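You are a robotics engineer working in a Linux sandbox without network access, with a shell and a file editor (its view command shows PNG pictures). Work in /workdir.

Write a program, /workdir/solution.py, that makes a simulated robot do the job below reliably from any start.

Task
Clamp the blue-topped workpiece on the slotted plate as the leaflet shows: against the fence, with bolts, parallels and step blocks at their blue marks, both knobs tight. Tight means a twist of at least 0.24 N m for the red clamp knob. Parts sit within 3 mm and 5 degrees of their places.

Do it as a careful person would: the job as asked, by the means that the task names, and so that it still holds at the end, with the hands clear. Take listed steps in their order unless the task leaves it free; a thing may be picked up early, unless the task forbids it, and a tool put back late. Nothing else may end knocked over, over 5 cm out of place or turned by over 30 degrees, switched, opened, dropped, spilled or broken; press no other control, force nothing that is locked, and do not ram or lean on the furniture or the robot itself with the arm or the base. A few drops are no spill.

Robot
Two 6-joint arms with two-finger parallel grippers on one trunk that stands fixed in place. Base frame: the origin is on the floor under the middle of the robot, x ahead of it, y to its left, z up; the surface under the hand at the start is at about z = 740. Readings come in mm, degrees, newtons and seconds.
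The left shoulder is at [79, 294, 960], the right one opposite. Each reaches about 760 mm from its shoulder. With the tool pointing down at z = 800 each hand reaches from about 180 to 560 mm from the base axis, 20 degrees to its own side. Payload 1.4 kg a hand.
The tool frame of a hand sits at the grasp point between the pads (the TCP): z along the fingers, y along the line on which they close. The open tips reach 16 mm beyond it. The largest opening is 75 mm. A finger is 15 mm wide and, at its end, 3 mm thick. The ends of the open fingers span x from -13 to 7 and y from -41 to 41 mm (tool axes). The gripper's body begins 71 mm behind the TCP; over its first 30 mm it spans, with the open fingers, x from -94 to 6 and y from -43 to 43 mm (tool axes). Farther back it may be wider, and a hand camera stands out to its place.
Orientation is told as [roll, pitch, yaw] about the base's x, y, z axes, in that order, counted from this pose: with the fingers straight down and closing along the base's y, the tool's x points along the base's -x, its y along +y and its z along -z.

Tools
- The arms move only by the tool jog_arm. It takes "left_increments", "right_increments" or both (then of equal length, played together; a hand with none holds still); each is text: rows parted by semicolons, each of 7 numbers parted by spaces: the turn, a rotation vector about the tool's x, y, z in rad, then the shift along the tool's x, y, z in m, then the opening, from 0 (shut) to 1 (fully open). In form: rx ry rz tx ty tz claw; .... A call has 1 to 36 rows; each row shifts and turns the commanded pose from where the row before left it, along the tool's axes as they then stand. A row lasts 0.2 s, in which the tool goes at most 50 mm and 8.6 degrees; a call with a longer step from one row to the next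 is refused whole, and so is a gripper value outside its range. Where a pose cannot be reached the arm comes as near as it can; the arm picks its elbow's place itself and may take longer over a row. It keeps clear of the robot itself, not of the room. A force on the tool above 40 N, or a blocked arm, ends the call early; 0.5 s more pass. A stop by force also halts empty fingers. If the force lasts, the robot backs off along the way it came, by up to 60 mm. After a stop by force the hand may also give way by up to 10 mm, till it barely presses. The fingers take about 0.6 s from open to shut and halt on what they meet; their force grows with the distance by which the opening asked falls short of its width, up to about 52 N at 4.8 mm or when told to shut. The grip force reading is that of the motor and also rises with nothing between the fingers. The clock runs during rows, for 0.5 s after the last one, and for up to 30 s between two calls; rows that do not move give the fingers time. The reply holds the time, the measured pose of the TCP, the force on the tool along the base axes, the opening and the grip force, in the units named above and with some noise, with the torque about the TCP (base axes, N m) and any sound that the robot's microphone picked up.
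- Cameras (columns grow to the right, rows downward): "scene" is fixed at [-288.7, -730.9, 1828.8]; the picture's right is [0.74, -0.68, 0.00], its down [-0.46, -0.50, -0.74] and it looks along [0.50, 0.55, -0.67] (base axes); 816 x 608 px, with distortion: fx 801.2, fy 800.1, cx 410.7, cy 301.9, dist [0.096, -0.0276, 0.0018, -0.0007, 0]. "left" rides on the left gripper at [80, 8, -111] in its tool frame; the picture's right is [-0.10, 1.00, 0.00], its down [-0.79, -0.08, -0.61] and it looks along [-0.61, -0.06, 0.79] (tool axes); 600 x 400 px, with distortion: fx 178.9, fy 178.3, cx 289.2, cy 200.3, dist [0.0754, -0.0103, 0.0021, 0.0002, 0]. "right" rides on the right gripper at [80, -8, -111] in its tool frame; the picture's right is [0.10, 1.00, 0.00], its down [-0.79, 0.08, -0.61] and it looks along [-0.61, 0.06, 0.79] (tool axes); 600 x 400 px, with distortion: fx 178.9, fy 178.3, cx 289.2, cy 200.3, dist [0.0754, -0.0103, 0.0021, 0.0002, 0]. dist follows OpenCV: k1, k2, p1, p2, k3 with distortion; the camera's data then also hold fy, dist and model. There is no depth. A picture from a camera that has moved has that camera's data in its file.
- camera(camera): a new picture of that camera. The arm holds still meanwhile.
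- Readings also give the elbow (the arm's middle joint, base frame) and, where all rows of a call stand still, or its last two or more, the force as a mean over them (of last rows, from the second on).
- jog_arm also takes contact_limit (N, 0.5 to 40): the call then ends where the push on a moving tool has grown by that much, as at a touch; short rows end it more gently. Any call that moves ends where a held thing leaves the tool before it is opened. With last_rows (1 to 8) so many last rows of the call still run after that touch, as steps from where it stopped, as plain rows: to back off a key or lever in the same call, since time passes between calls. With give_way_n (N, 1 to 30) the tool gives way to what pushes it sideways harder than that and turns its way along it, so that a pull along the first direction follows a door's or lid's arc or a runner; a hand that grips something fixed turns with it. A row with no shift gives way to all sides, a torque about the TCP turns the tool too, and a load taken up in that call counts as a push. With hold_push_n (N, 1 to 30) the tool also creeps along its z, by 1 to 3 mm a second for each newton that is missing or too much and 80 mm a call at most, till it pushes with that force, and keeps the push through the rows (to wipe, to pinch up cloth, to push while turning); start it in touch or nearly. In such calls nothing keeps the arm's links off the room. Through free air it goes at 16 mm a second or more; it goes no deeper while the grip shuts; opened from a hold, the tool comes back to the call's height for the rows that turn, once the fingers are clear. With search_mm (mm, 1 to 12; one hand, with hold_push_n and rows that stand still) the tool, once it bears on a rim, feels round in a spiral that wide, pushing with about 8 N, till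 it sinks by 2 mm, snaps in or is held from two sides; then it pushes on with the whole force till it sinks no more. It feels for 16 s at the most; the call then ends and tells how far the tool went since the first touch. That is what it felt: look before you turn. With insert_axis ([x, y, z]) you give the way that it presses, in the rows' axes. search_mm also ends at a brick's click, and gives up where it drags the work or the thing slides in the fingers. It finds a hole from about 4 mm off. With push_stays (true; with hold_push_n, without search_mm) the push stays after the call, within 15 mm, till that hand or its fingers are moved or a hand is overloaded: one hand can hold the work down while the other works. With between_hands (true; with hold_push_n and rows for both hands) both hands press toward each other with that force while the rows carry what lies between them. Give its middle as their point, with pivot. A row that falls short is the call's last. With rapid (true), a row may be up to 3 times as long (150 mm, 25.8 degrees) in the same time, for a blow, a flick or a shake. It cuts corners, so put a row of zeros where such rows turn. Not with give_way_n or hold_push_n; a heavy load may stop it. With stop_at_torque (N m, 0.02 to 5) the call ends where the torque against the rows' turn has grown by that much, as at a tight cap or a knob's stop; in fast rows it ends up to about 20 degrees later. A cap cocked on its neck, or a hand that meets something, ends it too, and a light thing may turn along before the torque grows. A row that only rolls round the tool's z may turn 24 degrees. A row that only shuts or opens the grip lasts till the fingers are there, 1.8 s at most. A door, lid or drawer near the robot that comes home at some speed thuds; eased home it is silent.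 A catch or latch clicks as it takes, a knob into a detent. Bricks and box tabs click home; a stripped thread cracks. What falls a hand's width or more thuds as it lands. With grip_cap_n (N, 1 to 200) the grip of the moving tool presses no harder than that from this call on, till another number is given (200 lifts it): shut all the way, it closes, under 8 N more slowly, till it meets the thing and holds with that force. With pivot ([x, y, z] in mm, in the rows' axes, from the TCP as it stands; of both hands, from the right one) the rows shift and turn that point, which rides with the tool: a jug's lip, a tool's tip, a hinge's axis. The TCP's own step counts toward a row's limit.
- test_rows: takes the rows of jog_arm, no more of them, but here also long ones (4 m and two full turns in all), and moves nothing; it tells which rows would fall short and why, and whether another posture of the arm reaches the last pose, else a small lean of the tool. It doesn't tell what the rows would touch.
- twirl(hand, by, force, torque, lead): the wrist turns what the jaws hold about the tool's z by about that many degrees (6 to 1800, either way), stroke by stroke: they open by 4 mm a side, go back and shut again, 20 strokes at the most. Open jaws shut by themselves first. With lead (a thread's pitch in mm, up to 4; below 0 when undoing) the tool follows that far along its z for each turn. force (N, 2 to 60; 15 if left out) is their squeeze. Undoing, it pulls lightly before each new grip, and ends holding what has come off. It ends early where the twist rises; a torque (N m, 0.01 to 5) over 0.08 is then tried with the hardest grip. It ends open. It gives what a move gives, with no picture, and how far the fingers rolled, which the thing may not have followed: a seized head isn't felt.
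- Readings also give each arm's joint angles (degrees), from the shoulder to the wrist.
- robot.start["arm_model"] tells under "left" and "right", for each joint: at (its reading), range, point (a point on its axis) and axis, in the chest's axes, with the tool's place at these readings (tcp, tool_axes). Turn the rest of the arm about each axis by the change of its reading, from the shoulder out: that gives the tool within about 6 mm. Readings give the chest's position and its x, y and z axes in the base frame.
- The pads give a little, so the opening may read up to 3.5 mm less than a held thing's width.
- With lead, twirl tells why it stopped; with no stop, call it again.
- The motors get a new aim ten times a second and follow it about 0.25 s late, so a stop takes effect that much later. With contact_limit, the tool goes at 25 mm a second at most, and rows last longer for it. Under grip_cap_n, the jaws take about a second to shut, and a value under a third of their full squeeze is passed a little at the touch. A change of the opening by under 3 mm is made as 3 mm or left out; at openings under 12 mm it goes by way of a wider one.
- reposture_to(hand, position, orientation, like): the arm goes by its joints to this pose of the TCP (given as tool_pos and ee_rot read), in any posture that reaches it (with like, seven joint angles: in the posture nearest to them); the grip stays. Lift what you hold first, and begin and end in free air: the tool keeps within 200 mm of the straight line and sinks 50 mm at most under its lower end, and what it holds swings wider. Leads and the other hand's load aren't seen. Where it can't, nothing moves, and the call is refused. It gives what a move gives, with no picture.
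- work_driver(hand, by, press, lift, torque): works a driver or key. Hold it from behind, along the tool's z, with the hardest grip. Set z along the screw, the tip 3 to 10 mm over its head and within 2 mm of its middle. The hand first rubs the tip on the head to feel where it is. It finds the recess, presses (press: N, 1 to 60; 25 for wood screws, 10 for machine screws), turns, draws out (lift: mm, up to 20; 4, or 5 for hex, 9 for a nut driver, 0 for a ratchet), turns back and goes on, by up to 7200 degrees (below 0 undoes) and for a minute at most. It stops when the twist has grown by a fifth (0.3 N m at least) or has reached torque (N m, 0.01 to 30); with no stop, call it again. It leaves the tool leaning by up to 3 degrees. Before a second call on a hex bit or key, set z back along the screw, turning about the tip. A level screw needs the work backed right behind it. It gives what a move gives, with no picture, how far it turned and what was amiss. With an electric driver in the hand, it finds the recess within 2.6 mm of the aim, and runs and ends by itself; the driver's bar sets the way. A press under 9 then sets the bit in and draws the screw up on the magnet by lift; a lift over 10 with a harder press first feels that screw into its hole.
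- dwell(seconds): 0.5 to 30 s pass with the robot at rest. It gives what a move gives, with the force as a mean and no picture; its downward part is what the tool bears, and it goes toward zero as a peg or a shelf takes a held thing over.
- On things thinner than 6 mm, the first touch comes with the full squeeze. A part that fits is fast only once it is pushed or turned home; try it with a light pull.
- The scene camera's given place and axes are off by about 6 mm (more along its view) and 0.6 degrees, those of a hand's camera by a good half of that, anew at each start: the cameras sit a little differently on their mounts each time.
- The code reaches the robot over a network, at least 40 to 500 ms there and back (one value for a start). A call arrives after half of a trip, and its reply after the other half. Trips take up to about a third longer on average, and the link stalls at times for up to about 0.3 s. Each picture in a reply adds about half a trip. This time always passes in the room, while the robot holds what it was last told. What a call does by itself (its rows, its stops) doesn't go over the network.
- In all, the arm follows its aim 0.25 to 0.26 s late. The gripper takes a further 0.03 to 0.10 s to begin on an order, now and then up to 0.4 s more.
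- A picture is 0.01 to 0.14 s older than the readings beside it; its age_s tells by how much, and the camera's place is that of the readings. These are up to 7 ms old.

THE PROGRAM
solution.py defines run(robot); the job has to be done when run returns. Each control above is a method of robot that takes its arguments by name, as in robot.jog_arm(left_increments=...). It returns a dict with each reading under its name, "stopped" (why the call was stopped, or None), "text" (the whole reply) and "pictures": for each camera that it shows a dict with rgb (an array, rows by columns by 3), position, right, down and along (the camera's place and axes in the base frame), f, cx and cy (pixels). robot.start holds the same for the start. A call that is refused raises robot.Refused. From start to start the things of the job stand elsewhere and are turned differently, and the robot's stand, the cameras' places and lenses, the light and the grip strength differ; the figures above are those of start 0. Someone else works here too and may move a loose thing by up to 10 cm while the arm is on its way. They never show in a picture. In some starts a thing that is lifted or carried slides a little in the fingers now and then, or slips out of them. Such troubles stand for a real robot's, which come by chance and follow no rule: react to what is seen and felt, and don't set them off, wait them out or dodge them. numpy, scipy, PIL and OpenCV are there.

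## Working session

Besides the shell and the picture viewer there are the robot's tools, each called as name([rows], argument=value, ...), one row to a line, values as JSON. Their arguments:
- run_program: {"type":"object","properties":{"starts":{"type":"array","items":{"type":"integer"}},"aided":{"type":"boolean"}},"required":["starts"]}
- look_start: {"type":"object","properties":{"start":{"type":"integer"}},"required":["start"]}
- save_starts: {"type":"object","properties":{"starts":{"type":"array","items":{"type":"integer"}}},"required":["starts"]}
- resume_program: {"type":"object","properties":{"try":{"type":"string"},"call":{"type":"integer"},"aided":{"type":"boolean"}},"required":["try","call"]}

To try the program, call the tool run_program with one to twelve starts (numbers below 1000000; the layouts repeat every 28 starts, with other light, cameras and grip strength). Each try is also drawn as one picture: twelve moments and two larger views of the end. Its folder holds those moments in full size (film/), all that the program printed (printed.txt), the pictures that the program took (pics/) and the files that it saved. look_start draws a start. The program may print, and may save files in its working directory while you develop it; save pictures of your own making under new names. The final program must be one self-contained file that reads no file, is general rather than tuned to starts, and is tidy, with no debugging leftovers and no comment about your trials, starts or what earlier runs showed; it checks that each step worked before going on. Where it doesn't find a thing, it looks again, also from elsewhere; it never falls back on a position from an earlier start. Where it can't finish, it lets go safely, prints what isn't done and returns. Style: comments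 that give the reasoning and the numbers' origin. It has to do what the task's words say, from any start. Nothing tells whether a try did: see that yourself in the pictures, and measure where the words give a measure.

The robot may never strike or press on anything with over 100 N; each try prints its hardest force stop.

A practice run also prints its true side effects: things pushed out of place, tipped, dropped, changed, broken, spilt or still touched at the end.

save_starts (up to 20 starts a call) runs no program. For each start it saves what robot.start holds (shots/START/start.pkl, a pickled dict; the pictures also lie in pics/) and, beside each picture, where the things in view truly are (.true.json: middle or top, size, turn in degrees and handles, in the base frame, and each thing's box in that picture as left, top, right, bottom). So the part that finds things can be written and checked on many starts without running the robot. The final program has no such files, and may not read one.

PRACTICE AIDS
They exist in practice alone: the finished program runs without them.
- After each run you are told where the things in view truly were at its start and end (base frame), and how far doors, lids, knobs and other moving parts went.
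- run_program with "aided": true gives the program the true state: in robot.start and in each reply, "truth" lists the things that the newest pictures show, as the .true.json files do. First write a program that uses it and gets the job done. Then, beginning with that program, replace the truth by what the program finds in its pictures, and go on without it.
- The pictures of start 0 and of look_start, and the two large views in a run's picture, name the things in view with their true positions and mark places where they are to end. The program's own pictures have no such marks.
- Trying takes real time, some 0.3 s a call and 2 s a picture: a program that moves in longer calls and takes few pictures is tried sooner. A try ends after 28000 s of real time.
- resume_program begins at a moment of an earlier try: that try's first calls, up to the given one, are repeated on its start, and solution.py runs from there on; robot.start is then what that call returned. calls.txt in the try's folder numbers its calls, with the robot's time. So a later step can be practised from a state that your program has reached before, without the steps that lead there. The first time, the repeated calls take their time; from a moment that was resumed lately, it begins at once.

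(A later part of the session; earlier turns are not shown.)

```bash
cd /workdir && cat src/35_parts.py src/40_vision.py
```

```text
# ---------------------------------------------------------------- colours
# Pictures are compared with the table's brown: `red` and `blue` are the logarithms of these
# channels over the green one, `light` is that of green, and all three are zero on the table.
# Each paint tells from 0 to 1 how well a colour fits; the ramps lie between the measured
# colours of table and parts.

def log_colour(rgb):
    r, g, b = np.moveaxis(np.log(rgb + 4), -1, 0)
    return np.stack([r - g, b - g, g], -1)


def ramp(value, low, high):
    return ((value - low) / (high - low)).clip(0, 1)


def grey(red, blue, light):
    return ramp(blue - red, 0.12, 0.3) * ramp(blue, 0.7, 0.45) * ramp(red, -0.5, -0.38)


def black(red, blue, light):
    shade = ramp(light, -0.7, -1.0) * ramp(red, 0.3, 0.15) * ramp(red, -0.5, -0.38)
    return np.maximum(grey(red, blue, light) * ramp(light, 0.3, -0.1), shade)


def steel(red, blue, light):
    return grey(red, blue, light) * ramp(light, -0.25, 0.05)


def bright_steel(red, blue, light):
    return steel(red, blue, light) * ramp(blue - red, 0.24, 0.36)


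def blue_or_steel(red, blue, light):
    return np.maximum(ramp(blue, 0.35, 0.6), 0.7 * steel(red, blue, light))


def knob_red(red, blue, light):
    return ramp(red, 0.2, 0.45)


def fence_green(red, blue, light):
    return ramp(red, -0.3, -0.42) * ramp(blue, 0.4, 0.25)


def not_table(red, blue, light):
    return ramp(np.hypot(red, blue) + ramp(abs(light), 0.8, 1.2), 0.14, 0.24)


# ---------------------------------------------------------------- the parts
# A part's frame has its origin in the middle of its foot and z up, as it is built in.
# All sizes were measured in close pictures.

def turns(count):
    return turn(Z, np.arange(count) * 360 / count)


class Pinch:
    """Two opposite faces: `frame` lies midway with y across them, `faces` are (x0, x1, z0, z1)."""

    def __init__(self, frame, width, *faces):
        self.frame, self.width, self.faces = frame, width, np.array(faces, float)


class Kind:
    """What all parts of one sort share.

    `symmetry` lists the poses that leave it the same and `rests` its other stable attitudes.
    `painted` are the pieces that show in its `paint`; bare steel mirrors the table in its
    sides, so where none are given only the face that lies uppermost counts. `shiny` are bright
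    pieces that tell its ends apart.
    """

    def __init__(self, name, solid, paint, painted, symmetry, rests, pinches, shiny=()):
        self.name, self.solid, self.paint, self.painted = name, solid, paint, painted
        self.symmetry, self.pinches, self.shiny = symmetry, pinches, shiny
        self.round = len(symmetry) >= 8  # its turn about its own axis does not matter
        self.skin = solid.skin(4)
        self.rests = [self.set_down(rest) for rest in [np.eye(4)] + rests]

    def set_down(self, attitude):
        """The attitude with its lowest point at z = 0 and its middle over the origin."""
        x, y, _ = apply(attitude, self.solid.middle[None])[0]
        return shift(-x, -y, -apply(attitude, self.solid.corners)[:, 2].min()) @ attitude

    def patch(self, pose):
        if self.painted:
            return self.painted
        height = apply(pose, self.solid.corners)[:, 2]
        return [self.solid.corners[height > np.median(height)]]

    def middle(self, pose):
        return (pose @ np.r_[self.solid.middle, 1])[..., :3]

    def gap(self, pose, other):
        """The least twist, about the part's middle, from `pose` to `other` or its equals."""
        centre = shift(*self.solid.middle)
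        gaps = untwist(inv(pose @ centre) @ other @ self.symmetry @ centre)
        return gaps[norm(gaps, axis=1).argmin()] * [1, 1, 1, 1, 1, not self.round]


class Thing:
    def __init__(self, kind, pose=None):
        self.kind, self.pose = kind, pose  # no pose: it is not found, or it is in a hand
        self.goal = None

    @property
    def middle(self):
        return self.kind.middle(self.pose)

    def overlaps(self, other):
        """Whether another part, as it was sighted, would reach well into this one."""
        depth = self.kind.solid.distance(apply(inv(self.pose) @ other.pose, other.kind.skin))
        return (depth < -2).mean() > 0.04 or norm(self.middle - other.middle) < 9


ACROSS_X, ACROSS_Y, ACROSS_Z = turn(Z, 90), np.eye(4), turn(X, 90)
WHITE = np.array([0.33, 0.33, 0.33])


def workpiece():
    marks = Marks().add(circle(1, 20, sides=4) @ [[29.2, 24.2, 0], [-29.2, 24.2, 0], [0, 0, 1]],
                        (-0.5, -0.5, 1), closed=True)
    for line in ([(-27, 0, 20), (27, 0, 20)], [(0, -22, 20), (0, 22, 20)]):
        marks.add(line, (0.5, 0.5, 0), stroke=True)
    return Kind("workpiece", Solid(box(-30, 30, -25, 25, 0, 20), marks=marks), blue_or_steel, None,
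                turns(2), [turn(X, 90), turn(Y, 90), turn(X, 180)],
                [Pinch(ACROSS_Y, 50, (-30, 30, 0, 20)), Pinch(ACROSS_X, 60, (-25, 25, 0, 20)),
                 Pinch(shift(z=10) @ ACROSS_Z, 20, (-30, 30, -25, 25))])


def parallel():
    over = shift(z=16) @ turn(X, 180)
    return Kind("parallel", Solid(box(-5, 5, -35, 35, 0, 16)), steel, None,
                np.vstack([turns(2), turns(2) @ over]), [turn(Y, 90), turn(X, 90)],
                [Pinch(ACROSS_X, 10, (-35, 35, 0, 16)), Pinch(ACROSS_Y, 70, (-5, 5, 0, 16)),
                 Pinch(shift(z=8) @ ACROSS_Z, 16, (-5, 5, -35, 35))])


def step_block():
    steps = [(9 * i - 22.5, 22.5, 9 * i, 9 * i + 9) for i in range(5)]
    slabs = [box(x0, x1, -12.5, 12.5, z0, z1) for x0, x1, z0, z1 in steps]
    lengthwise = [Pinch(shift((x0 + x1) / 2) @ ACROSS_X, x1 - x0, (-12.5, 12.5, z0, z1))
                  for x0, x1, z0, z1 in steps[2:]]
    # Lying on its back, the block has the same shape as standing.
    on_back = shift(z=22.5) @ twist(np.r_[0, 0, 0, unit(np.array([1, 0, -1])) * 180]) @ shift(z=-22.5)
    return Kind("step block", Solid(*slabs), black, slabs, np.array([np.eye(4), on_back]),
                [turn(X, 90), turn(Y, -135)], [Pinch(ACROSS_Y, 25, *steps), *lengthwise])


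def strap():
    nose = np.vstack([box(-35, -21, -12, 12, 0, 5), box(-27, -21, -12, 12, 10, 10)])
    pieces = [nose, box(5, 35, -12, 12, 0, 10), box(-21, 5, 4.75, 12, 0, 10),
              box(-21, 5, -12, -4.75, 0, 10)]
    return Kind("strap", Solid(*pieces), black, pieces, turns(1),
                [turn(X, 180), turn(X, 90), turn(X, -90), turn(Y, 90)],
                [Pinch(ACROSS_Y, 24, (-30, 35, 0, 10)), Pinch(ACROSS_X, 70, (-12, 12, 0, 5)),
                 Pinch(shift(z=5) @ ACROSS_Z, 10, (5, 35, -12, 12))])


def fence():
    body = box(-28, 28, -7, 7, 10, 38)
    pins = [np.vstack([circle(2.6, 0, x, sides=12), rod(3.9, 1.5, 10, x, sides=12)])
            for x in (-PIN_Y, PIN_Y)]
    return Kind("fence", Solid(body, *pins), fence_green, [body], turns(2),
                [turn(X, 90), turn(Y, 90), turn(X, 180)],
                [Pinch(ACROSS_Y, 14, (-28, 28, 10, 38)), Pinch(ACROSS_X, 56, (-7, 7, 10, 38))], pins)


def bolt():
    head = box(-11, 11, -8.5, 8.5, 0, 5.5)
    shank = np.vstack([rod(4, 5.5, 77, sides=12), circle(3, 78, sides=12)])
    thread = Marks(1.5).add(circle(4.1, 48, sides=12), WHITE, closed=True)
    return Kind("bolt", Solid(head, shank, marks=thread), black, [head, rod(4, 5.5, 48)], turns(2),
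                [turn(X, 93.6), turn(Y, 95.6)],
                [Pinch(frame, 8, (-3, 3, 12, 72)) for frame in turns(8)[:4]], [rod(4, 48, 78)])


def washer():
    hole = Marks(1.5).add(circle(4.5, 4), closed=True).add(circle(4.5, 0), closed=True)
    over = shift(z=4) @ turn(X, 180)
    return Kind("washer", Solid(rod(11, 0, 4, sides=24), marks=hole), bright_steel, None,
                np.vstack([turns(24), turns(24) @ over]), [], [Pinch(ACROSS_Y, 22, (-4, 4, 0, 4))])


def knob():
    half = np.array([(16, 0.6), (15.1, 2.2), (12.9, 5.35)])
    outline = np.vstack([half * signs for signs in grid([1, -1], [1, -1])])
    pair = np.vstack([np.c_[outline * scale, np.full(len(outline), z)]
                      for scale, z in ((1, 8), (1, 18.5), (0.91, 20))])
    lobes = list(apply(turns(8)[:4], pair))
    marks = Marks(1.5).add(circle(7, 20), (0, 0.5, 0.5), closed=True)
    marks.add(circle(4, 20), -WHITE, closed=True).add(circle(4, 0), WHITE, closed=True)
    flat = turn(Z, 22.5)
    return Kind("knob", Solid(*lobes, rod(9, 0, 8), marks=marks), knob_red, lobes, turns(8),
                [turn(X, 180), turn(X, 90) @ flat, turn(X, 54) @ flat],
                [Pinch(flat, 29.8, (-6, 6, 8, 18.5))])


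def bearing_cap():
    """Another job's part, which is easily taken for the fence."""
    body, holes = box(-28, 28, -8.5, 8.5, 0, 12), Marks(1.5)
    for x in (-20, 20):
        holes.add(circle(3, 12, x, sides=12), -WHITE, closed=True)
    return Kind("bearing cap", Solid(body, marks=holes), fence_green, [body], turns(2), [], [])


WORKPIECE, PARALLEL, BLOCK, STRAP = workpiece(), parallel(), step_block(), strap()
FENCE, BOLT, WASHER, KNOB, CAP = fence(), bolt(), washer(), knob(), bearing_cap()


# ---------------------------------------------------------------- fixtures

def kit_board():
    """The wooden board with sockets for the bolts, sleeves, and pegs for the washers."""
    pieces = [box(-150, 150, -62, 62, 0, 8)]
    for side in (1, -1):
        for wall in (box(-13.3, -9.3, -16, 16, 8, 20), box(-9.3, 9.3, -16, -12, 8, 20)):
            pieces += list(apply(shift(110, 34 * side) @ turns(2), wall))
        pieces += [rod(8.5, 8, 20, 35, 18 * side, 8), rod(7, 8, 17, -40, 34 * side, 8)]
    return Solid(*pieces)


def slotted_plate():
    half = [box(-70, 70, RIM_Y, 142, SLOT_FLOOR, 0), box(RIM_X, 70, -RIM_Y, RIM_Y, SLOT_FLOOR, 0),
            box(SLOT_HALF, RIM_X, -LAND_END, LAND_END, SLOT_FLOOR, 0),
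            box(-17, 17, 142, 172, TABLE, -10)]  # the last is the tab that holds it to the table
    return Solid(box(-70, 70, -142, 142, TABLE, SLOT_FLOOR),
                 *[piece for original in half for piece in apply(turns(2), original)])


BOARD = kit_board()
BOARD_PLACES = {BOLT: [shift(110, y, 8) @ turn(Z, 90) for y in (34, -34)],
                WASHER: [shift(-40, y, 17) for y in (34, -34)]}
# The leaflet leans back by 30 degrees on a wedge; it is given 6 mm to spare.
LEAFLET = Solid(np.vstack([box(-6, 175, -224, 224, 0, 0), box(150, 175, -224, 224, 275, 275)]))
# Until the bench is surveyed, the hands keep out of the room in which the leaflet may stand,
# and above the bolts, which are the tallest parts.
LEAFLET_ZONE = Solid(LEAFLET.corners * [1, 1.3, 1] + [175, -20, TABLE])
TALL_ZONE = Solid(box(TABLE_FRONT, 330, TABLE_RIGHT, TABLE_LEFT, TABLE, TABLE + 86))
BEAM = Solid(box(-150, 150, -410, 410, 700, 900))  # it carries the arms; base frame
PLATE = slotted_plate()


# ---------------------------------------------------------------- pictures and edge fitting

class View:
    """A picture with its camera's pose and the solids (with poses) that may block its sight."""

    def __init__(self, picture, pose, blockers=(), brown=0):
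        self.rgb = picture["rgb"].astype(np.float32)
        self.brown = brown  # the table's log_colour for this camera
        self.focal = np.array([picture["f"], picture["fy"]])
        self.centre = np.array([picture["cx"], picture["cy"]])
        self.distortion = np.array(picture["dist"], float)
        self.pose = pose
        self.blockers = list(blockers)

    @property
    def eye(self):
        return self.pose[:3, 3]

    def project(self, points):
        local = (points - self.eye) @ self.pose[:3, :3]
        x, y = np.moveaxis(local[..., :2] / np.maximum(local[..., 2:], 1e-3), -1, 0)
        k1, k2, p1, p2, _ = self.distortion
        # The lens polynomial folds back far outside the picture, so it is cut off there.
        r2 = np.minimum(x * x + y * y, 5)
        gain = 1 + k1 * r2 + k2 * r2 * r2
        bent = [x * gain + 2 * p1 * x * y + p2 * (r2 + 2 * x * x),
                y * gain + 2 * p2 * x * y + p1 * (r2 + 2 * y * y)]
        pixels = np.stack(bent, -1) * self.focal + self.centre
        return np.where((r2 < 5)[..., None], pixels, -999.0)

    def colours(self, pixels):
        """Colours at a two-dimensional array of pixel positions."""
        return cv2.remap(self.rgb, pixels.astype(np.float32), None, cv2.INTER_LINEAR,
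                         borderMode=cv2.BORDER_REPLICATE)

    def painted(self, points, paint):
        colour = log_colour(self.colours(self.project(points))) - self.brown
        return paint(*np.moveaxis(colour, -1, 0)).astype(np.float32)

    def frames(self, pixels):
        return ((pixels > 4) & (pixels < np.array(self.rgb.shape[1::-1]) - 5)).all(-1)

    def sees(self, points, others=()):
        """Which points lie inside the picture with nothing in front of them."""
        seen = self.frames(self.project(points))
        rays = unit(points - self.eye)
        for solid, pose in self.blockers + list(others):
            middle = apply(pose, solid.middle[None])[0] - self.eye
            close = seen & (middle @ middle - (rays @ middle) ** 2 < solid.radius ** 2)
            if close.any():
                back = inv(pose)
                seen[close] = ~solid.hides(apply(back, points[close]), apply(back, self.eye[None])[0])
        return seen


class Profiles:
    """Edge strength across each visible edge point of a shape, within `reach` pixels."""

    STEP = 0.5

    def __init__(self, views, shape, pose, reach, others):
        self.offsets = np.arange(-reach, reach + 0.01, self.STEP)
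        parts = [(np.zeros((0, len(self.offsets))), np.zeros((0, 6)), np.zeros(0, bool))]
        parts += filter(None, (self.sample(view, shape, pose, others) for view in views))
        self.strength, self.slope, self.outline = (np.concatenate(p) for p in zip(*parts))

    def sample(self, view, shape, pose, others):
        rows, outline = shape.edges(apply(inv(pose), view.eye[None])[0])
        points = apply(pose, rows[:, :3])
        seen = view.sees(points, others)
        rows, outline, points = rows[seen], outline[seen], points[seen]
        if not len(rows):
            return None
        pixels = view.project(points)
        tangent = unit(view.project(points + 0.1 * rows[:, 3:6] @ pose[:3, :3].T) - pixels)
        normal = tangent[:, ::-1] * [-1, 1]
        moved = [view.project(apply(pose @ twist(e), rows[:, :3])) for e in np.eye(6) * 0.01]
        slope = ((np.array(moved) - pixels) * normal).sum(-1).T / 0.01
        wider = np.arange(-4, len(self.offsets) + 4) * self.STEP + self.offsets[0]
        line = pixels[:, None] + normal[:, None] * wider[:, None]
        c = sum(view.colours(line + aside * tangent[:, None]) for aside in (-0.9, 0, 0.9)) / 3
        step = (c[:, 2:-6] + c[:, 3:-5] - c[:, 5:-3] - c[:, 6:-2]) / 2
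        ridge = 2 * c[:, 4:-4] - c[:, :-8] - c[:, 8:]
        tint, stroke = rows[:, None, 6:9], rows[:, 9, None, None] > 0
        tinted = (np.where(stroke, ridge, step) * tint).sum(-1)
        strength = np.where(tint.any(-1), tinted, norm(step, axis=-1) / 1.5)
        # Whatever a typical place along the profiles shows is grain, not edge.
        strength = np.maximum(strength - np.percentile(abs(strength), 40), 0)
        return strength, slope, outline

    def best_step(self, basis, mean, rng):
        """The step (in units of `basis`) that lays the most edge points on edges.

        Random trials, drawn ever closer round the best ones, avoid the nearest wrong edge.
        """
        some = rng.permutation(len(self.slope))[:250]
        score = self.strength[some] / (self.strength[some] + 15)
        slope, spread = self.slope[some] @ basis / self.STEP, np.eye(basis.shape[1])
        centre, count = mean.copy(), len(self.offsets)
        for blur in (3.0, 2.0, 1.2, 0.7):
            soft = cv2.GaussianBlur(score, (0, 1), blur)
            trials = centre + rng.standard_normal((1200, len(mean))) @ spread
            trials[0] = 0
            at = (trials @ slope.T + count / 2).astype(int).clip(0, count - 1)
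            value = soft[np.arange(len(some)), at].mean(1) - 0.003 * ((trials - mean) ** 2).sum(1)
            elite = trials[np.argsort(-value)[:25]]
            centre = elite[:8].mean(0)
            spread = np.linalg.cholesky(np.cov(elite.T) + 1e-6 * np.eye(len(mean))).T
        return centre

    def peaks(self):
        """For each point the offset of the best edge near it, and a weight from 0 to 1."""
        s = self.strength
        crest = (s[:, 1:-1] >= s[:, :-2]) & (s[:, 1:-1] > s[:, 2:])
        merit = crest * np.sqrt(s[:, 1:-1]) * np.exp(-0.25 * self.offsets[1:-1] ** 2)
        best, rows = merit.argmax(1) + 1, np.arange(len(s))
        before, top, after = (s[rows, best + k] for k in (-1, 0, 1))
        within = 0.5 * (before - after) / np.minimum(before - 2 * top + after, -1e-3)
        weight = crest[rows, best - 1] * ((top - 3) / 15).clip(0, 1)
        return self.offsets[best] + self.STEP * within.clip(-1, 1), weight


class Fit:
    """The pose at which a shape's edges lie on those of the pictures.

    The columns of `basis` are the one-sigma twists by which the guess may be off. `support` is
    the share of the outline that found an edge, `count` the number of outline points in sight
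    and `information` the inverse covariance of the result.
    """

    EDGE_NOISE = 0.8  # px; far above the scatter of a point, as neighbours err together

    def __init__(self, views, shape, guess, basis, others=()):
        self.pose, self.support, self.count = guess, 0.0, 0
        self.information = np.zeros((6, 6))
        step = np.zeros(basis.shape[1])
        rng = np.random.default_rng(0)
        found = Profiles(views, shape, guess, 2, others)
        if len(found.slope) < 8:
            return
        reach = np.percentile(norm(found.slope @ basis, axis=1), 80)
        while reach > 1.0:
            found = Profiles(views, shape, self.pose, min(round(2.5 * reach) + 2, 40), others)
            if len(found.slope) < 8:
                return
            share = reach / np.percentile(norm(found.slope @ basis, axis=1), 80)
            step += share * found.best_step(basis * share, np.zeros(len(step)), rng)
            self.pose, reach = guess @ twist(basis @ step), reach / 3
        for _ in range(3):
            found = Profiles(views, shape, self.pose, 3, others)
            if len(found.slope) < 8:
                return
            offset, weight = found.peaks()
            slope, change = found.slope @ basis, np.zeros(len(step))
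            for scale in (1.5, 1.0, 0.6, 0.5):
                trust = weight / (1 + ((offset - slope @ change) / scale) ** 2) ** 2
                weighted = slope.T * trust / self.EDGE_NOISE ** 2
                change = np.linalg.solve(weighted @ slope + np.eye(len(step)),
                                         weighted @ offset - step)
            step += change
            self.pose = guess @ twist(basis @ step)
        hit = np.sqrt(weight) * np.exp(-((offset - slope @ change) / 0.8) ** 2)
        self.count = int(found.outline.sum())
        self.support = hit[found.outline].sum() / max(self.count, 8)
        self.information = (found.slope.T * trust) @ found.slope / self.EDGE_NOISE ** 2
```

```bash
cd /workdir && cat src/50_arm.py src/60_bench.py
```

```text
# ---------------------------------------------------------------- where a hand truly is

def gravity_load(q):
    """Rough torques (N m) that the arm's weight puts on shoulder, elbow and wrist."""
    upper, lower, hand = np.moveaxis(np.radians(np.cumsum(q[..., 1:4], -1)), -1, 0)
    wrist = 1.8 * np.sin(hand)
    elbow = wrist + 5.4 * np.sin(lower - 0.24)
    return np.stack([elbow + 9.3 * np.sin(upper), elbow, wrist], -1)


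class Calibration:
    """Kalman filter for the difference between an arm's readings and its true pose.

    Every picture that shows the plate or the fingers refines it. What the model leaves
    unexplained goes into a local term, which fades as the joints move on.
    """

    BASE, OFFSET, CAMERA = slice(0, 6), slice(6, 12), slice(12, 18)
    SAG, LASH, LOCAL = slice(18, 21), slice(21, 27), slice(27, 33)
    LOCAL_SPREAD = np.array([0.07, 0.07, 0.07, 0.12, 0.12, 0.12])
    FLOOR = np.diag([0.1, 0.1, 0.1, 0.03, 0.03, 0.03]) ** 2  # no picture is trusted beyond this
    ROUGH_PLATE = shift(430, 0, 740 - TABLE)

    def __init__(self, side):
        self.side = side
        self.state = np.zeros(33)
        self.state[self.SAG] = 0.05, 0.02, 0.25
        self.state[self.LASH] = -0.12, 0, 0, 0, -0.05, 0
        self.covariance = np.diag(np.r_[
            200, 200, 10, 0.3, 0.3, 3,
            0.3, 1.5, 1.5, 3, 3, 3,
            2, 2, 4.5, 0.3, 0.3, 0.3,
            0.03, 0.05, 0.15,
            0.08, 0.02, 0.02, 0.03, 0.05, 0.05,
            self.LOCAL_SPREAD] ** 2)

    def base(self, state=None):
        return twist((self.state if state is None else state)[self.BASE]) @ inv(self.ROUGH_PLATE)

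    def mount(self, state=None):
        state = self.state if state is None else state
        return CAMERA_MOUNT[self.side] @ twist(state[self.CAMERA])

    def error(self, q, play, state):
        sag = np.zeros(np.shape(q))
        sag[..., 1:4] = state[self.SAG] * gravity_load(q)
        return state[self.OFFSET] + state[self.LOCAL] + state[self.LASH] * play + sag

    def tool(self, q, play=0, state=None):
        state = self.state if state is None else state
        return self.base(state) @ forward(q + self.error(q, play, state), self.side)

    def joints(self, tool, play=0):
        """The readings at which the tool truly is at the given pose or poses."""
        true = backward(inv(self.base()) @ tool, self.side)
        return true - self.error(true - self.error(true, play, self.state), play, self.state)

    def fade(self, travel):
        keep = np.ones(len(self.state))
        keep[self.LOCAL] = np.exp(-travel / 80)
        self.state *= keep
        self.covariance *= np.outer(keep, keep)
        fresh = (1 - keep[self.LOCAL] ** 2) * self.LOCAL_SPREAD ** 2
        self.covariance[self.LOCAL, self.LOCAL] += np.diag(fresh)

    def doubt(self, predict):
        """One-sigma twists of a predicted pose, as the columns of a matrix."""
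        slope = jacobian(predict, self.state)
        return np.linalg.cholesky(slope @ self.covariance @ slope.T + self.FLOOR)

    def absorb(self, predict, pose, information):
        """Take in a measured pose; `predict` gives that pose for any state."""
        noise = inv(information + 1e-4 * np.eye(6)) + self.FLOOR
        state = self.state
        for _ in range(3):
            slope = jacobian(predict, state)
            gain = self.covariance @ slope.T @ inv(slope @ self.covariance @ slope.T + noise)
            miss = untwist(inv(predict(state)) @ pose) + slope @ (state - self.state)
            state = self.state + gain @ miss
        self.state = state
        self.covariance = self.covariance - gain @ slope @ self.covariance
        self.covariance = (self.covariance + self.covariance.T) / 2


# ---------------------------------------------------------------- driving an arm

class Mishap(Exception):
    """A step did not go as planned; the message tells how."""


class Arm:
    """Drives one arm in joint space, making up for the friction in its joints.

    A joint stays put until its command leads by about FRICTION, and then moves in jerks of a
    few tenths of a degree. So moves add that lead, and `settle` trims what is left.
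    """

    FRICTION = np.array([0.27, 0.76, 0.45, 0.45, 0.38, 0.37])
    JERK = 0.1
    # The elbow is no use for trimming: near full reach it turns far for little effect.
    SUBSETS = grid([0, 1], [0, 1], [0], [0, 1], [0, 1], [0, 1])[1:].astype(bool)
    SWINGS = {Y: 0, Z: 1}  # the joint that moves a hand over the plate most nearly along an axis

    def __init__(self, robot, name):
        self.robot, self.name = robot, name
        self.side = 1 if name == "left" else -1
        self.model = Calibration(self.side)
        self.q, self.play = None, np.zeros(6)
        self.read(robot.start)
        self.command = self.q.copy()
        self.lead = np.zeros(6)  # from -1 to 1: which way each joint's friction is taken up
        self.bias = np.zeros(6)  # what the command needs besides, mostly for weight
        self.claw = min(self.opening / MAX_OPENING, 1.0)
        self.load, self.hold = None, None  # the thing in the fingers and its pose there
        self.width = 0.0  # the opening at which it was gripped
        self.brown = np.zeros(3)  # the table's colour in this hand's camera

    def read(self, reply):
        self.reply = reply
        self.opening = reply[self.name + "_grip_width"]
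        # The joint angles are rounded to 0.1 degrees; the tool's pose tells them more finely.
        q = np.delete(reply[self.name + "_joint angles"], 2)
        pose = shift(*reply[self.name + "_tool_pos"])
        pose[:3, :3] = Rotation.from_euler("xyz", reply[self.name + "_ee_rot"], True).as_matrix()
        self.note(self.refine(q, pose @ FINGERS_DOWN, 30))

    def refine(self, q, pose, stiffness):
        weight = np.array([10, 10, 10, 18, 18, 18])
        slope = jacobian(lambda x: forward(x, self.side), q) * weight[:, None]
        miss = untwist(inv(forward(q, self.side)) @ pose) * weight
        return q + np.linalg.solve(slope.T @ slope + stiffness ** 2 * np.eye(6), slope.T @ miss)

    def note(self, q):
        if self.q is not None:
            self.model.fade(abs(q - self.q).sum())
            self.play = (self.play + (q - self.q) / 0.15).clip(-1, 1)
        self.q = q

    @property
    def tool(self):
        return self.model.tool(self.q, self.play)

    @property
    def shoulder(self):
        return apply(self.model.base(), SHOULDER[None] * [1, self.side, 1])[0]

    def joints(self, tool):
        return self.model.joints(tool, self.play)

    def steps(self, path):
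        poses = forward(np.array(path), self.side)
        return untwist(inv(poses[:-1]) @ poses[1:])

    def send(self, commands):
        """Play rows of joint commands."""
        path = [self.command]
        for command, step in zip(commands, self.steps([self.command, *commands])):
            # A row may go 50 mm and 8.6 degrees.
            parts = int(max(norm(step[:3]) / 46, norm(step[3:]) / 8)) + 1
            path += list(np.linspace(path[-1], command, parts + 1)[1:])
        for first in range(1, len(path), 36):
            chunk = path[first:first + 36]
            steps = self.steps([self.command, *chunk])
            rows = [[*np.radians(step[3:]), *step[:3] / 1000, self.claw] for step in steps]
            text = "; ".join(" ".join(f"{number:.8f}" for number in row) for row in rows)
            self.read(self.robot.jog_arm(**{self.name + "_increments": text}))
            self.command = np.array(chunk[-1])
            if why := self.reply["stopped"]:
                self.synchronise()
                raise Mishap(f"the {self.name} arm was stopped ({why})")

    def synchronise(self):
        """Make the robot's commanded pose a known one again."""
        pose = forward(self.q, self.side)
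        angles = Rotation.from_matrix((pose @ FINGERS_DOWN)[:3, :3]).as_euler("xyz", True)
        self.command, self.lead = self.q.copy(), np.zeros(6)
        with contextlib.suppress(self.robot.Refused):
            self.read(self.robot.reposture_to(hand=self.name, position=pose[:3, 3].tolist(),
                                              orientation=angles.tolist()))

    def rows(self, waypoints, step):
        """Joint commands through the waypoints, at most `step` mm or step / 5 degrees a row."""
        path = [self.q]
        for goal in waypoints:
            start = path[-1]
            moves = self.steps(np.linspace(start, goal, 9))
            size = max(norm(moves[:, :3], axis=1).max(), 5 * norm(moves[:, 3:], axis=1).max())
            path += list(np.linspace(start, goal, int(8 * size / step) + 2)[1:])
        commands = []
        for before, after in zip(path, path[1:]):
            self.lead = (self.lead + (after - before) / 0.15).clip(-1, 1)
            commands.append(after + self.bias + self.lead * self.FRICTION)
        return commands

    def follow(self, waypoints, step=30, free=True):
        """Go through joint waypoints. Moves in free air also teach the bias."""
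        commands = self.rows(waypoints, step)
        self.send(commands + commands[-1:])
        miss = waypoints[-1] - self.q
        if free and abs(miss).max() > 4:
            self.synchronise()
            raise Mishap(f"the {self.name} arm fell short of its aim")
        if free:
            self.bias += 0.7 * miss

    def line(self, goal, step=12, free=True):
        """Go straight to a tool pose."""
        start = self.tool
        move = untwist(inv(start) @ goal)
        shares = np.linspace(0, 1, int(norm(move * [1, 1, 1, 3, 3, 3]) / 12) + 2)[1:]
        path = self.joints(np.array([start @ twist(move * share) for share in shares]))
        if joint_room(path).min() < 0:
            raise Mishap(f"a pose is out of the {self.name} arm's reach")
        self.follow(path, step, free)

    def miss(self, goal, point):
        """Shift of a point of the tool, and turn, that would bring the tool to `goal`."""
        now = self.tool
        turned = untwist(goal @ inv(now))[3:]
        return np.r_[apply(goal, point[None])[0] - apply(now, point[None])[0], turned]

    def slope(self, point, q):
        """Shift of a point of the tool, and turn, for a degree of each joint; in the columns."""
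        axes = np.kron(np.eye(2), self.model.tool(q)[:3, :3])
        return axes @ jacobian(lambda x: self.model.tool(x) @ shift(*point), q)

    def settle(self, goal, slack, point, axis=None, free=True):
        """Trim the joints until a point of the tool is within `slack` (a twist) of the goal.

        Each joint that is moved adds a jerk's worth of scatter, so the fewest and gentlest
        joints that can take up the error are used. With `axis`, the goal need only lie on the
        arc that `swing` will follow. Returns whether it was there already.
        """
        slope, across = self.slope(point, self.q), np.diag(1 / np.array(slack))
        if axis is not None:
            arc = slope[:, self.SWINGS[axis]]
            across = across @ (np.eye(6) - np.outer(arc, np.eye(6)[axis]) / arc[axis])
        slope = across @ slope
        for trims in range(7):
            miss = across @ self.miss(goal, point)
            if abs(miss).max() < 1:
                return trims == 0
            options = []
            for used in self.SUBSETS:
                change = np.zeros(6)
                few = slope[:, used]
                change[used] = np.linalg.solve(few.T @ few + np.eye(used.sum()), few.T @ miss)
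                scatter = (few ** 2).sum() * self.JERK ** 2
                options.append((((miss - slope @ change) ** 2).sum() + scatter, change))
            change = min(options, key=lambda option: option[0])[1].clip(-2, 2).round(3)
            lead = np.where(change == 0, self.lead, np.sign(change))
            # Coming from rest, a joint needs less lead than after a long move.
            aim = self.command + 0.85 * change + 0.6 * (lead - self.lead) * self.FRICTION
            self.lead = lead
            self.send([aim, aim])
            if free:
                self.bias += 0.3 * (aim - self.q - lead * self.FRICTION - self.bias)
        return False

    def swing(self, point, axis, distance):
        """Move a point of the tool along a world axis by turning one joint alone.

        The way is a little aslant, but the other joints stay stuck, so no jerk leads off it.
        """
        joint = self.SWINGS[axis]
        change = distance / self.slope(point, self.q)[axis, joint]
        self.lead[joint] = np.sign(change)
        aim = self.command.copy()
        aim[joint] = (self.q + self.bias + self.lead * self.FRICTION)[joint] + change
        self.send([*np.linspace(self.command, aim, int(abs(distance) / 2) + 3)[1:], aim])

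    def grip(self, opening):
        """Set the fingers' opening and give them time to get there."""
        self.claw = float(np.clip(opening / MAX_OPENING, 0, 1))
        self.send([self.command] * 2)

    def picture(self):
        picture = self.robot.camera(camera=self.name)["pictures"][self.name]
        self.note(self.refine(self.q, camera_pose(picture) @ inv(CAMERA_MOUNT[self.side]), 2))
        return picture


def camera_pose(picture):
    pose = shift(*picture["position"])
    axes = np.c_[picture["right"], picture["down"], picture["along"]]
    pose[:3, :3] = Rotation.from_matrix(axes).as_matrix()
    return pose


# ---------------------------------------------------------------- the bench

class Relief:
    """Height map of the bench in 1 mm cells, to tell how much room a hand has.

    A hand that is above the map can also be lifted straight out.
    """

    CORNER, SIZE = np.array([-450, -600]), (850, 1250)
    MARGINS = np.array([0, 1, 2, 3, 5, 8, 12, 20])

    def __init__(self, solids, floor):
        height = np.full(self.SIZE, floor, np.float32)
        for solid, pose in solids:
            self.stamp(height, solid, pose)
        discs = [cv2.getStructuringElement(cv2.MORPH_ELLIPSE, (2 * m + 1,) * 2) if m < 6
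                 else np.ones((int(1.7 * m) | 1,) * 2, np.uint8) for m in self.MARGINS]
        self.maps = np.stack([cv2.dilate(height, disc) for disc in discs], -1)

    def stamp(self, height, solid, pose):
        for piece, planes in zip(solid.pieces, solid.planes):
            corners = apply(pose, piece)[:, :2] - self.CORNER
            low = np.floor(corners.min(0)).astype(int).clip(0, self.SIZE)
            high = np.ceil(corners.max(0) + 1).astype(int).clip(0, self.SIZE)
            x, y = np.ogrid[low[0]:high[0], low[1]:high[1]]
            top, bottom = np.inf, -np.inf
            for a, b, c, d in np.unique(planes, axis=0) @ inv(pose):
                level = a * (x + self.CORNER[0]) + b * (y + self.CORNER[1]) + d
                if c > -1e-4:
                    top = np.minimum(top, -level / max(c, 1e-4))
                else:
                    bottom = np.maximum(bottom, -level / c)
            cells = height[low[0]:high[0], low[1]:high[1]]
            np.maximum(cells, top, out=cells, where=top > bottom, casting="unsafe")

    def below(self, points):
        """The greatest height within each of the MARGINS round the points."""
        cells = np.rint(points[..., :2] - self.CORNER).astype(int).clip(0, np.subtract(self.SIZE, 1))
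        return self.maps[cells[..., 0], cells[..., 1]]

    def room(self, points, headroom):
        """Sideways room (mm) of each set of points; -1 if one lacks `headroom` below it."""
        above = points[..., 2:].astype(np.float32) - np.float32(headroom) > self.below(points)
        return np.r_[-1, self.MARGINS][above.all(-2).sum(-1)]

    def hand_room(self, tools, opening, headroom=1.0):
        """Sideways room of the whole hand at each pose. The body is modelled more coarsely
        than the fingers, so it is given 3 mm more below and 5 mm more all round."""
        room = self.room(apply(tools, BODY_SKIN), headroom + 3)
        room = np.where(room == self.MARGINS[-1], room, room - 5)
        opening = np.broadcast_to(opening, room.shape)
        for side in (1, -1):
            free = room >= 0
            finger = (FINGER_SKIN + opening[free, None, None] * [0, 0.5, 0]) * [1, side, 1]
            room[free] = np.minimum(room[free], self.room(apply(tools[free], finger), headroom))
        return room


class Bench:
    """What is known to lie where."""

    PARTS = {BOLT: 2, FENCE: 1, PARALLEL: 2, WORKPIECE: 1, BLOCK: 2, STRAP: 2, WASHER: 2, KNOB: 2}
    CELL = 2.5
    LITTER_TOP = TABLE + 24  # the other jobs' parts on this table are no higher

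    def __init__(self):
        self.things = [Thing(kind) for kind, count in self.PARTS.items() for _ in range(count)]
        self.begun = False
        self.fixtures = {PLATE: np.eye(4)}
        self.zones = {LEAFLET_ZONE: np.eye(4), TALL_ZONE: np.eye(4)}  # these bar hands, not sight
        self.table = level_grid((TABLE_FRONT, 330), (TABLE_RIGHT, TABLE_LEFT), self.CELL, TABLE)
        self.litter = np.zeros(self.table.shape[:2], bool)  # where things of no known kind lie

    def missing(self, kind=None):
        return [t for t in self.things if t.pose is None and kind in (None, t.kind)]

    def solids(self, but=()):
        return [*self.fixtures.items(),
                *[(t.kind.solid, t.pose) for t in self.things if t.pose is not None and t not in but]]

    def relief(self, but=(), floor=TABLE):
        return Relief([*self.solids(but), *self.zones.items()], floor)

    def ground(self, centre, half):
        """The part of the table within `half` of a point, raised where the board lies, and
        where the plate does once anything can have fallen on it."""
        first, last = self.cells(centre - half), self.cells(centre + half)
        points = self.table[first[0]:last[0] + 1, first[1]:last[1] + 1].copy()
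        for solid, half_size, top in ((BOARD, (150, 62), TABLE + 8), (PLATE, (70, 142), 0)):
            if solid in self.fixtures and (solid is BOARD or self.begun):
                local = apply(inv(self.fixtures[solid]), points)[..., :2]
                points[(abs(local) < half_size).all(-1), 2] = top
        return points

    def cells(self, points):
        cells = np.rint((points[..., :2] - self.table[0, 0, :2]) / self.CELL).astype(int)
        return cells.clip(0, np.subtract(self.litter.shape, 1))

    def in_litter(self, points):
        """For each set of points, how deep (mm) it may dip into things of no known kind."""
        i, j = np.moveaxis(self.cells(points), -1, 0)
        return (self.litter[i, j] * (self.LITTER_TOP - points[..., 2])).max(-1, initial=0)

    def chart(self, views):
        """Note where something unknown covers the table."""
        covered, _ = mosaic(views, self.table, not_table, self.solids())
        # A part hides some table in each view; only what is never bare has a footing there.
        litter = cv2.morphologyEx(np.uint8(covered > 0.75), cv2.MORPH_OPEN, np.ones((3, 3))) > 0
        near_known = Relief(self.solids(), TABLE).below(self.table)[..., 4] > TABLE + 1
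        self.litter = litter & ~near_known

    def free_spots(self, kind, but):
        """Points of the table where a part can be put down, and the free room round each."""
        taken = self.litter | (self.relief(but).below(self.table)[..., 0] > TABLE + 1)
        taken[:6] = taken[:, -6:] = True  # the table's front and left edges
        room = cv2.distanceTransform(np.uint8(~taken), cv2.DIST_L2, 5) * self.CELL
        spots, room = self.table[::4, ::4].reshape(-1, 3), room[::4, ::4].ravel()
        enough = room > kind.solid.radius + 4
        return spots[enough], room[enough]
```

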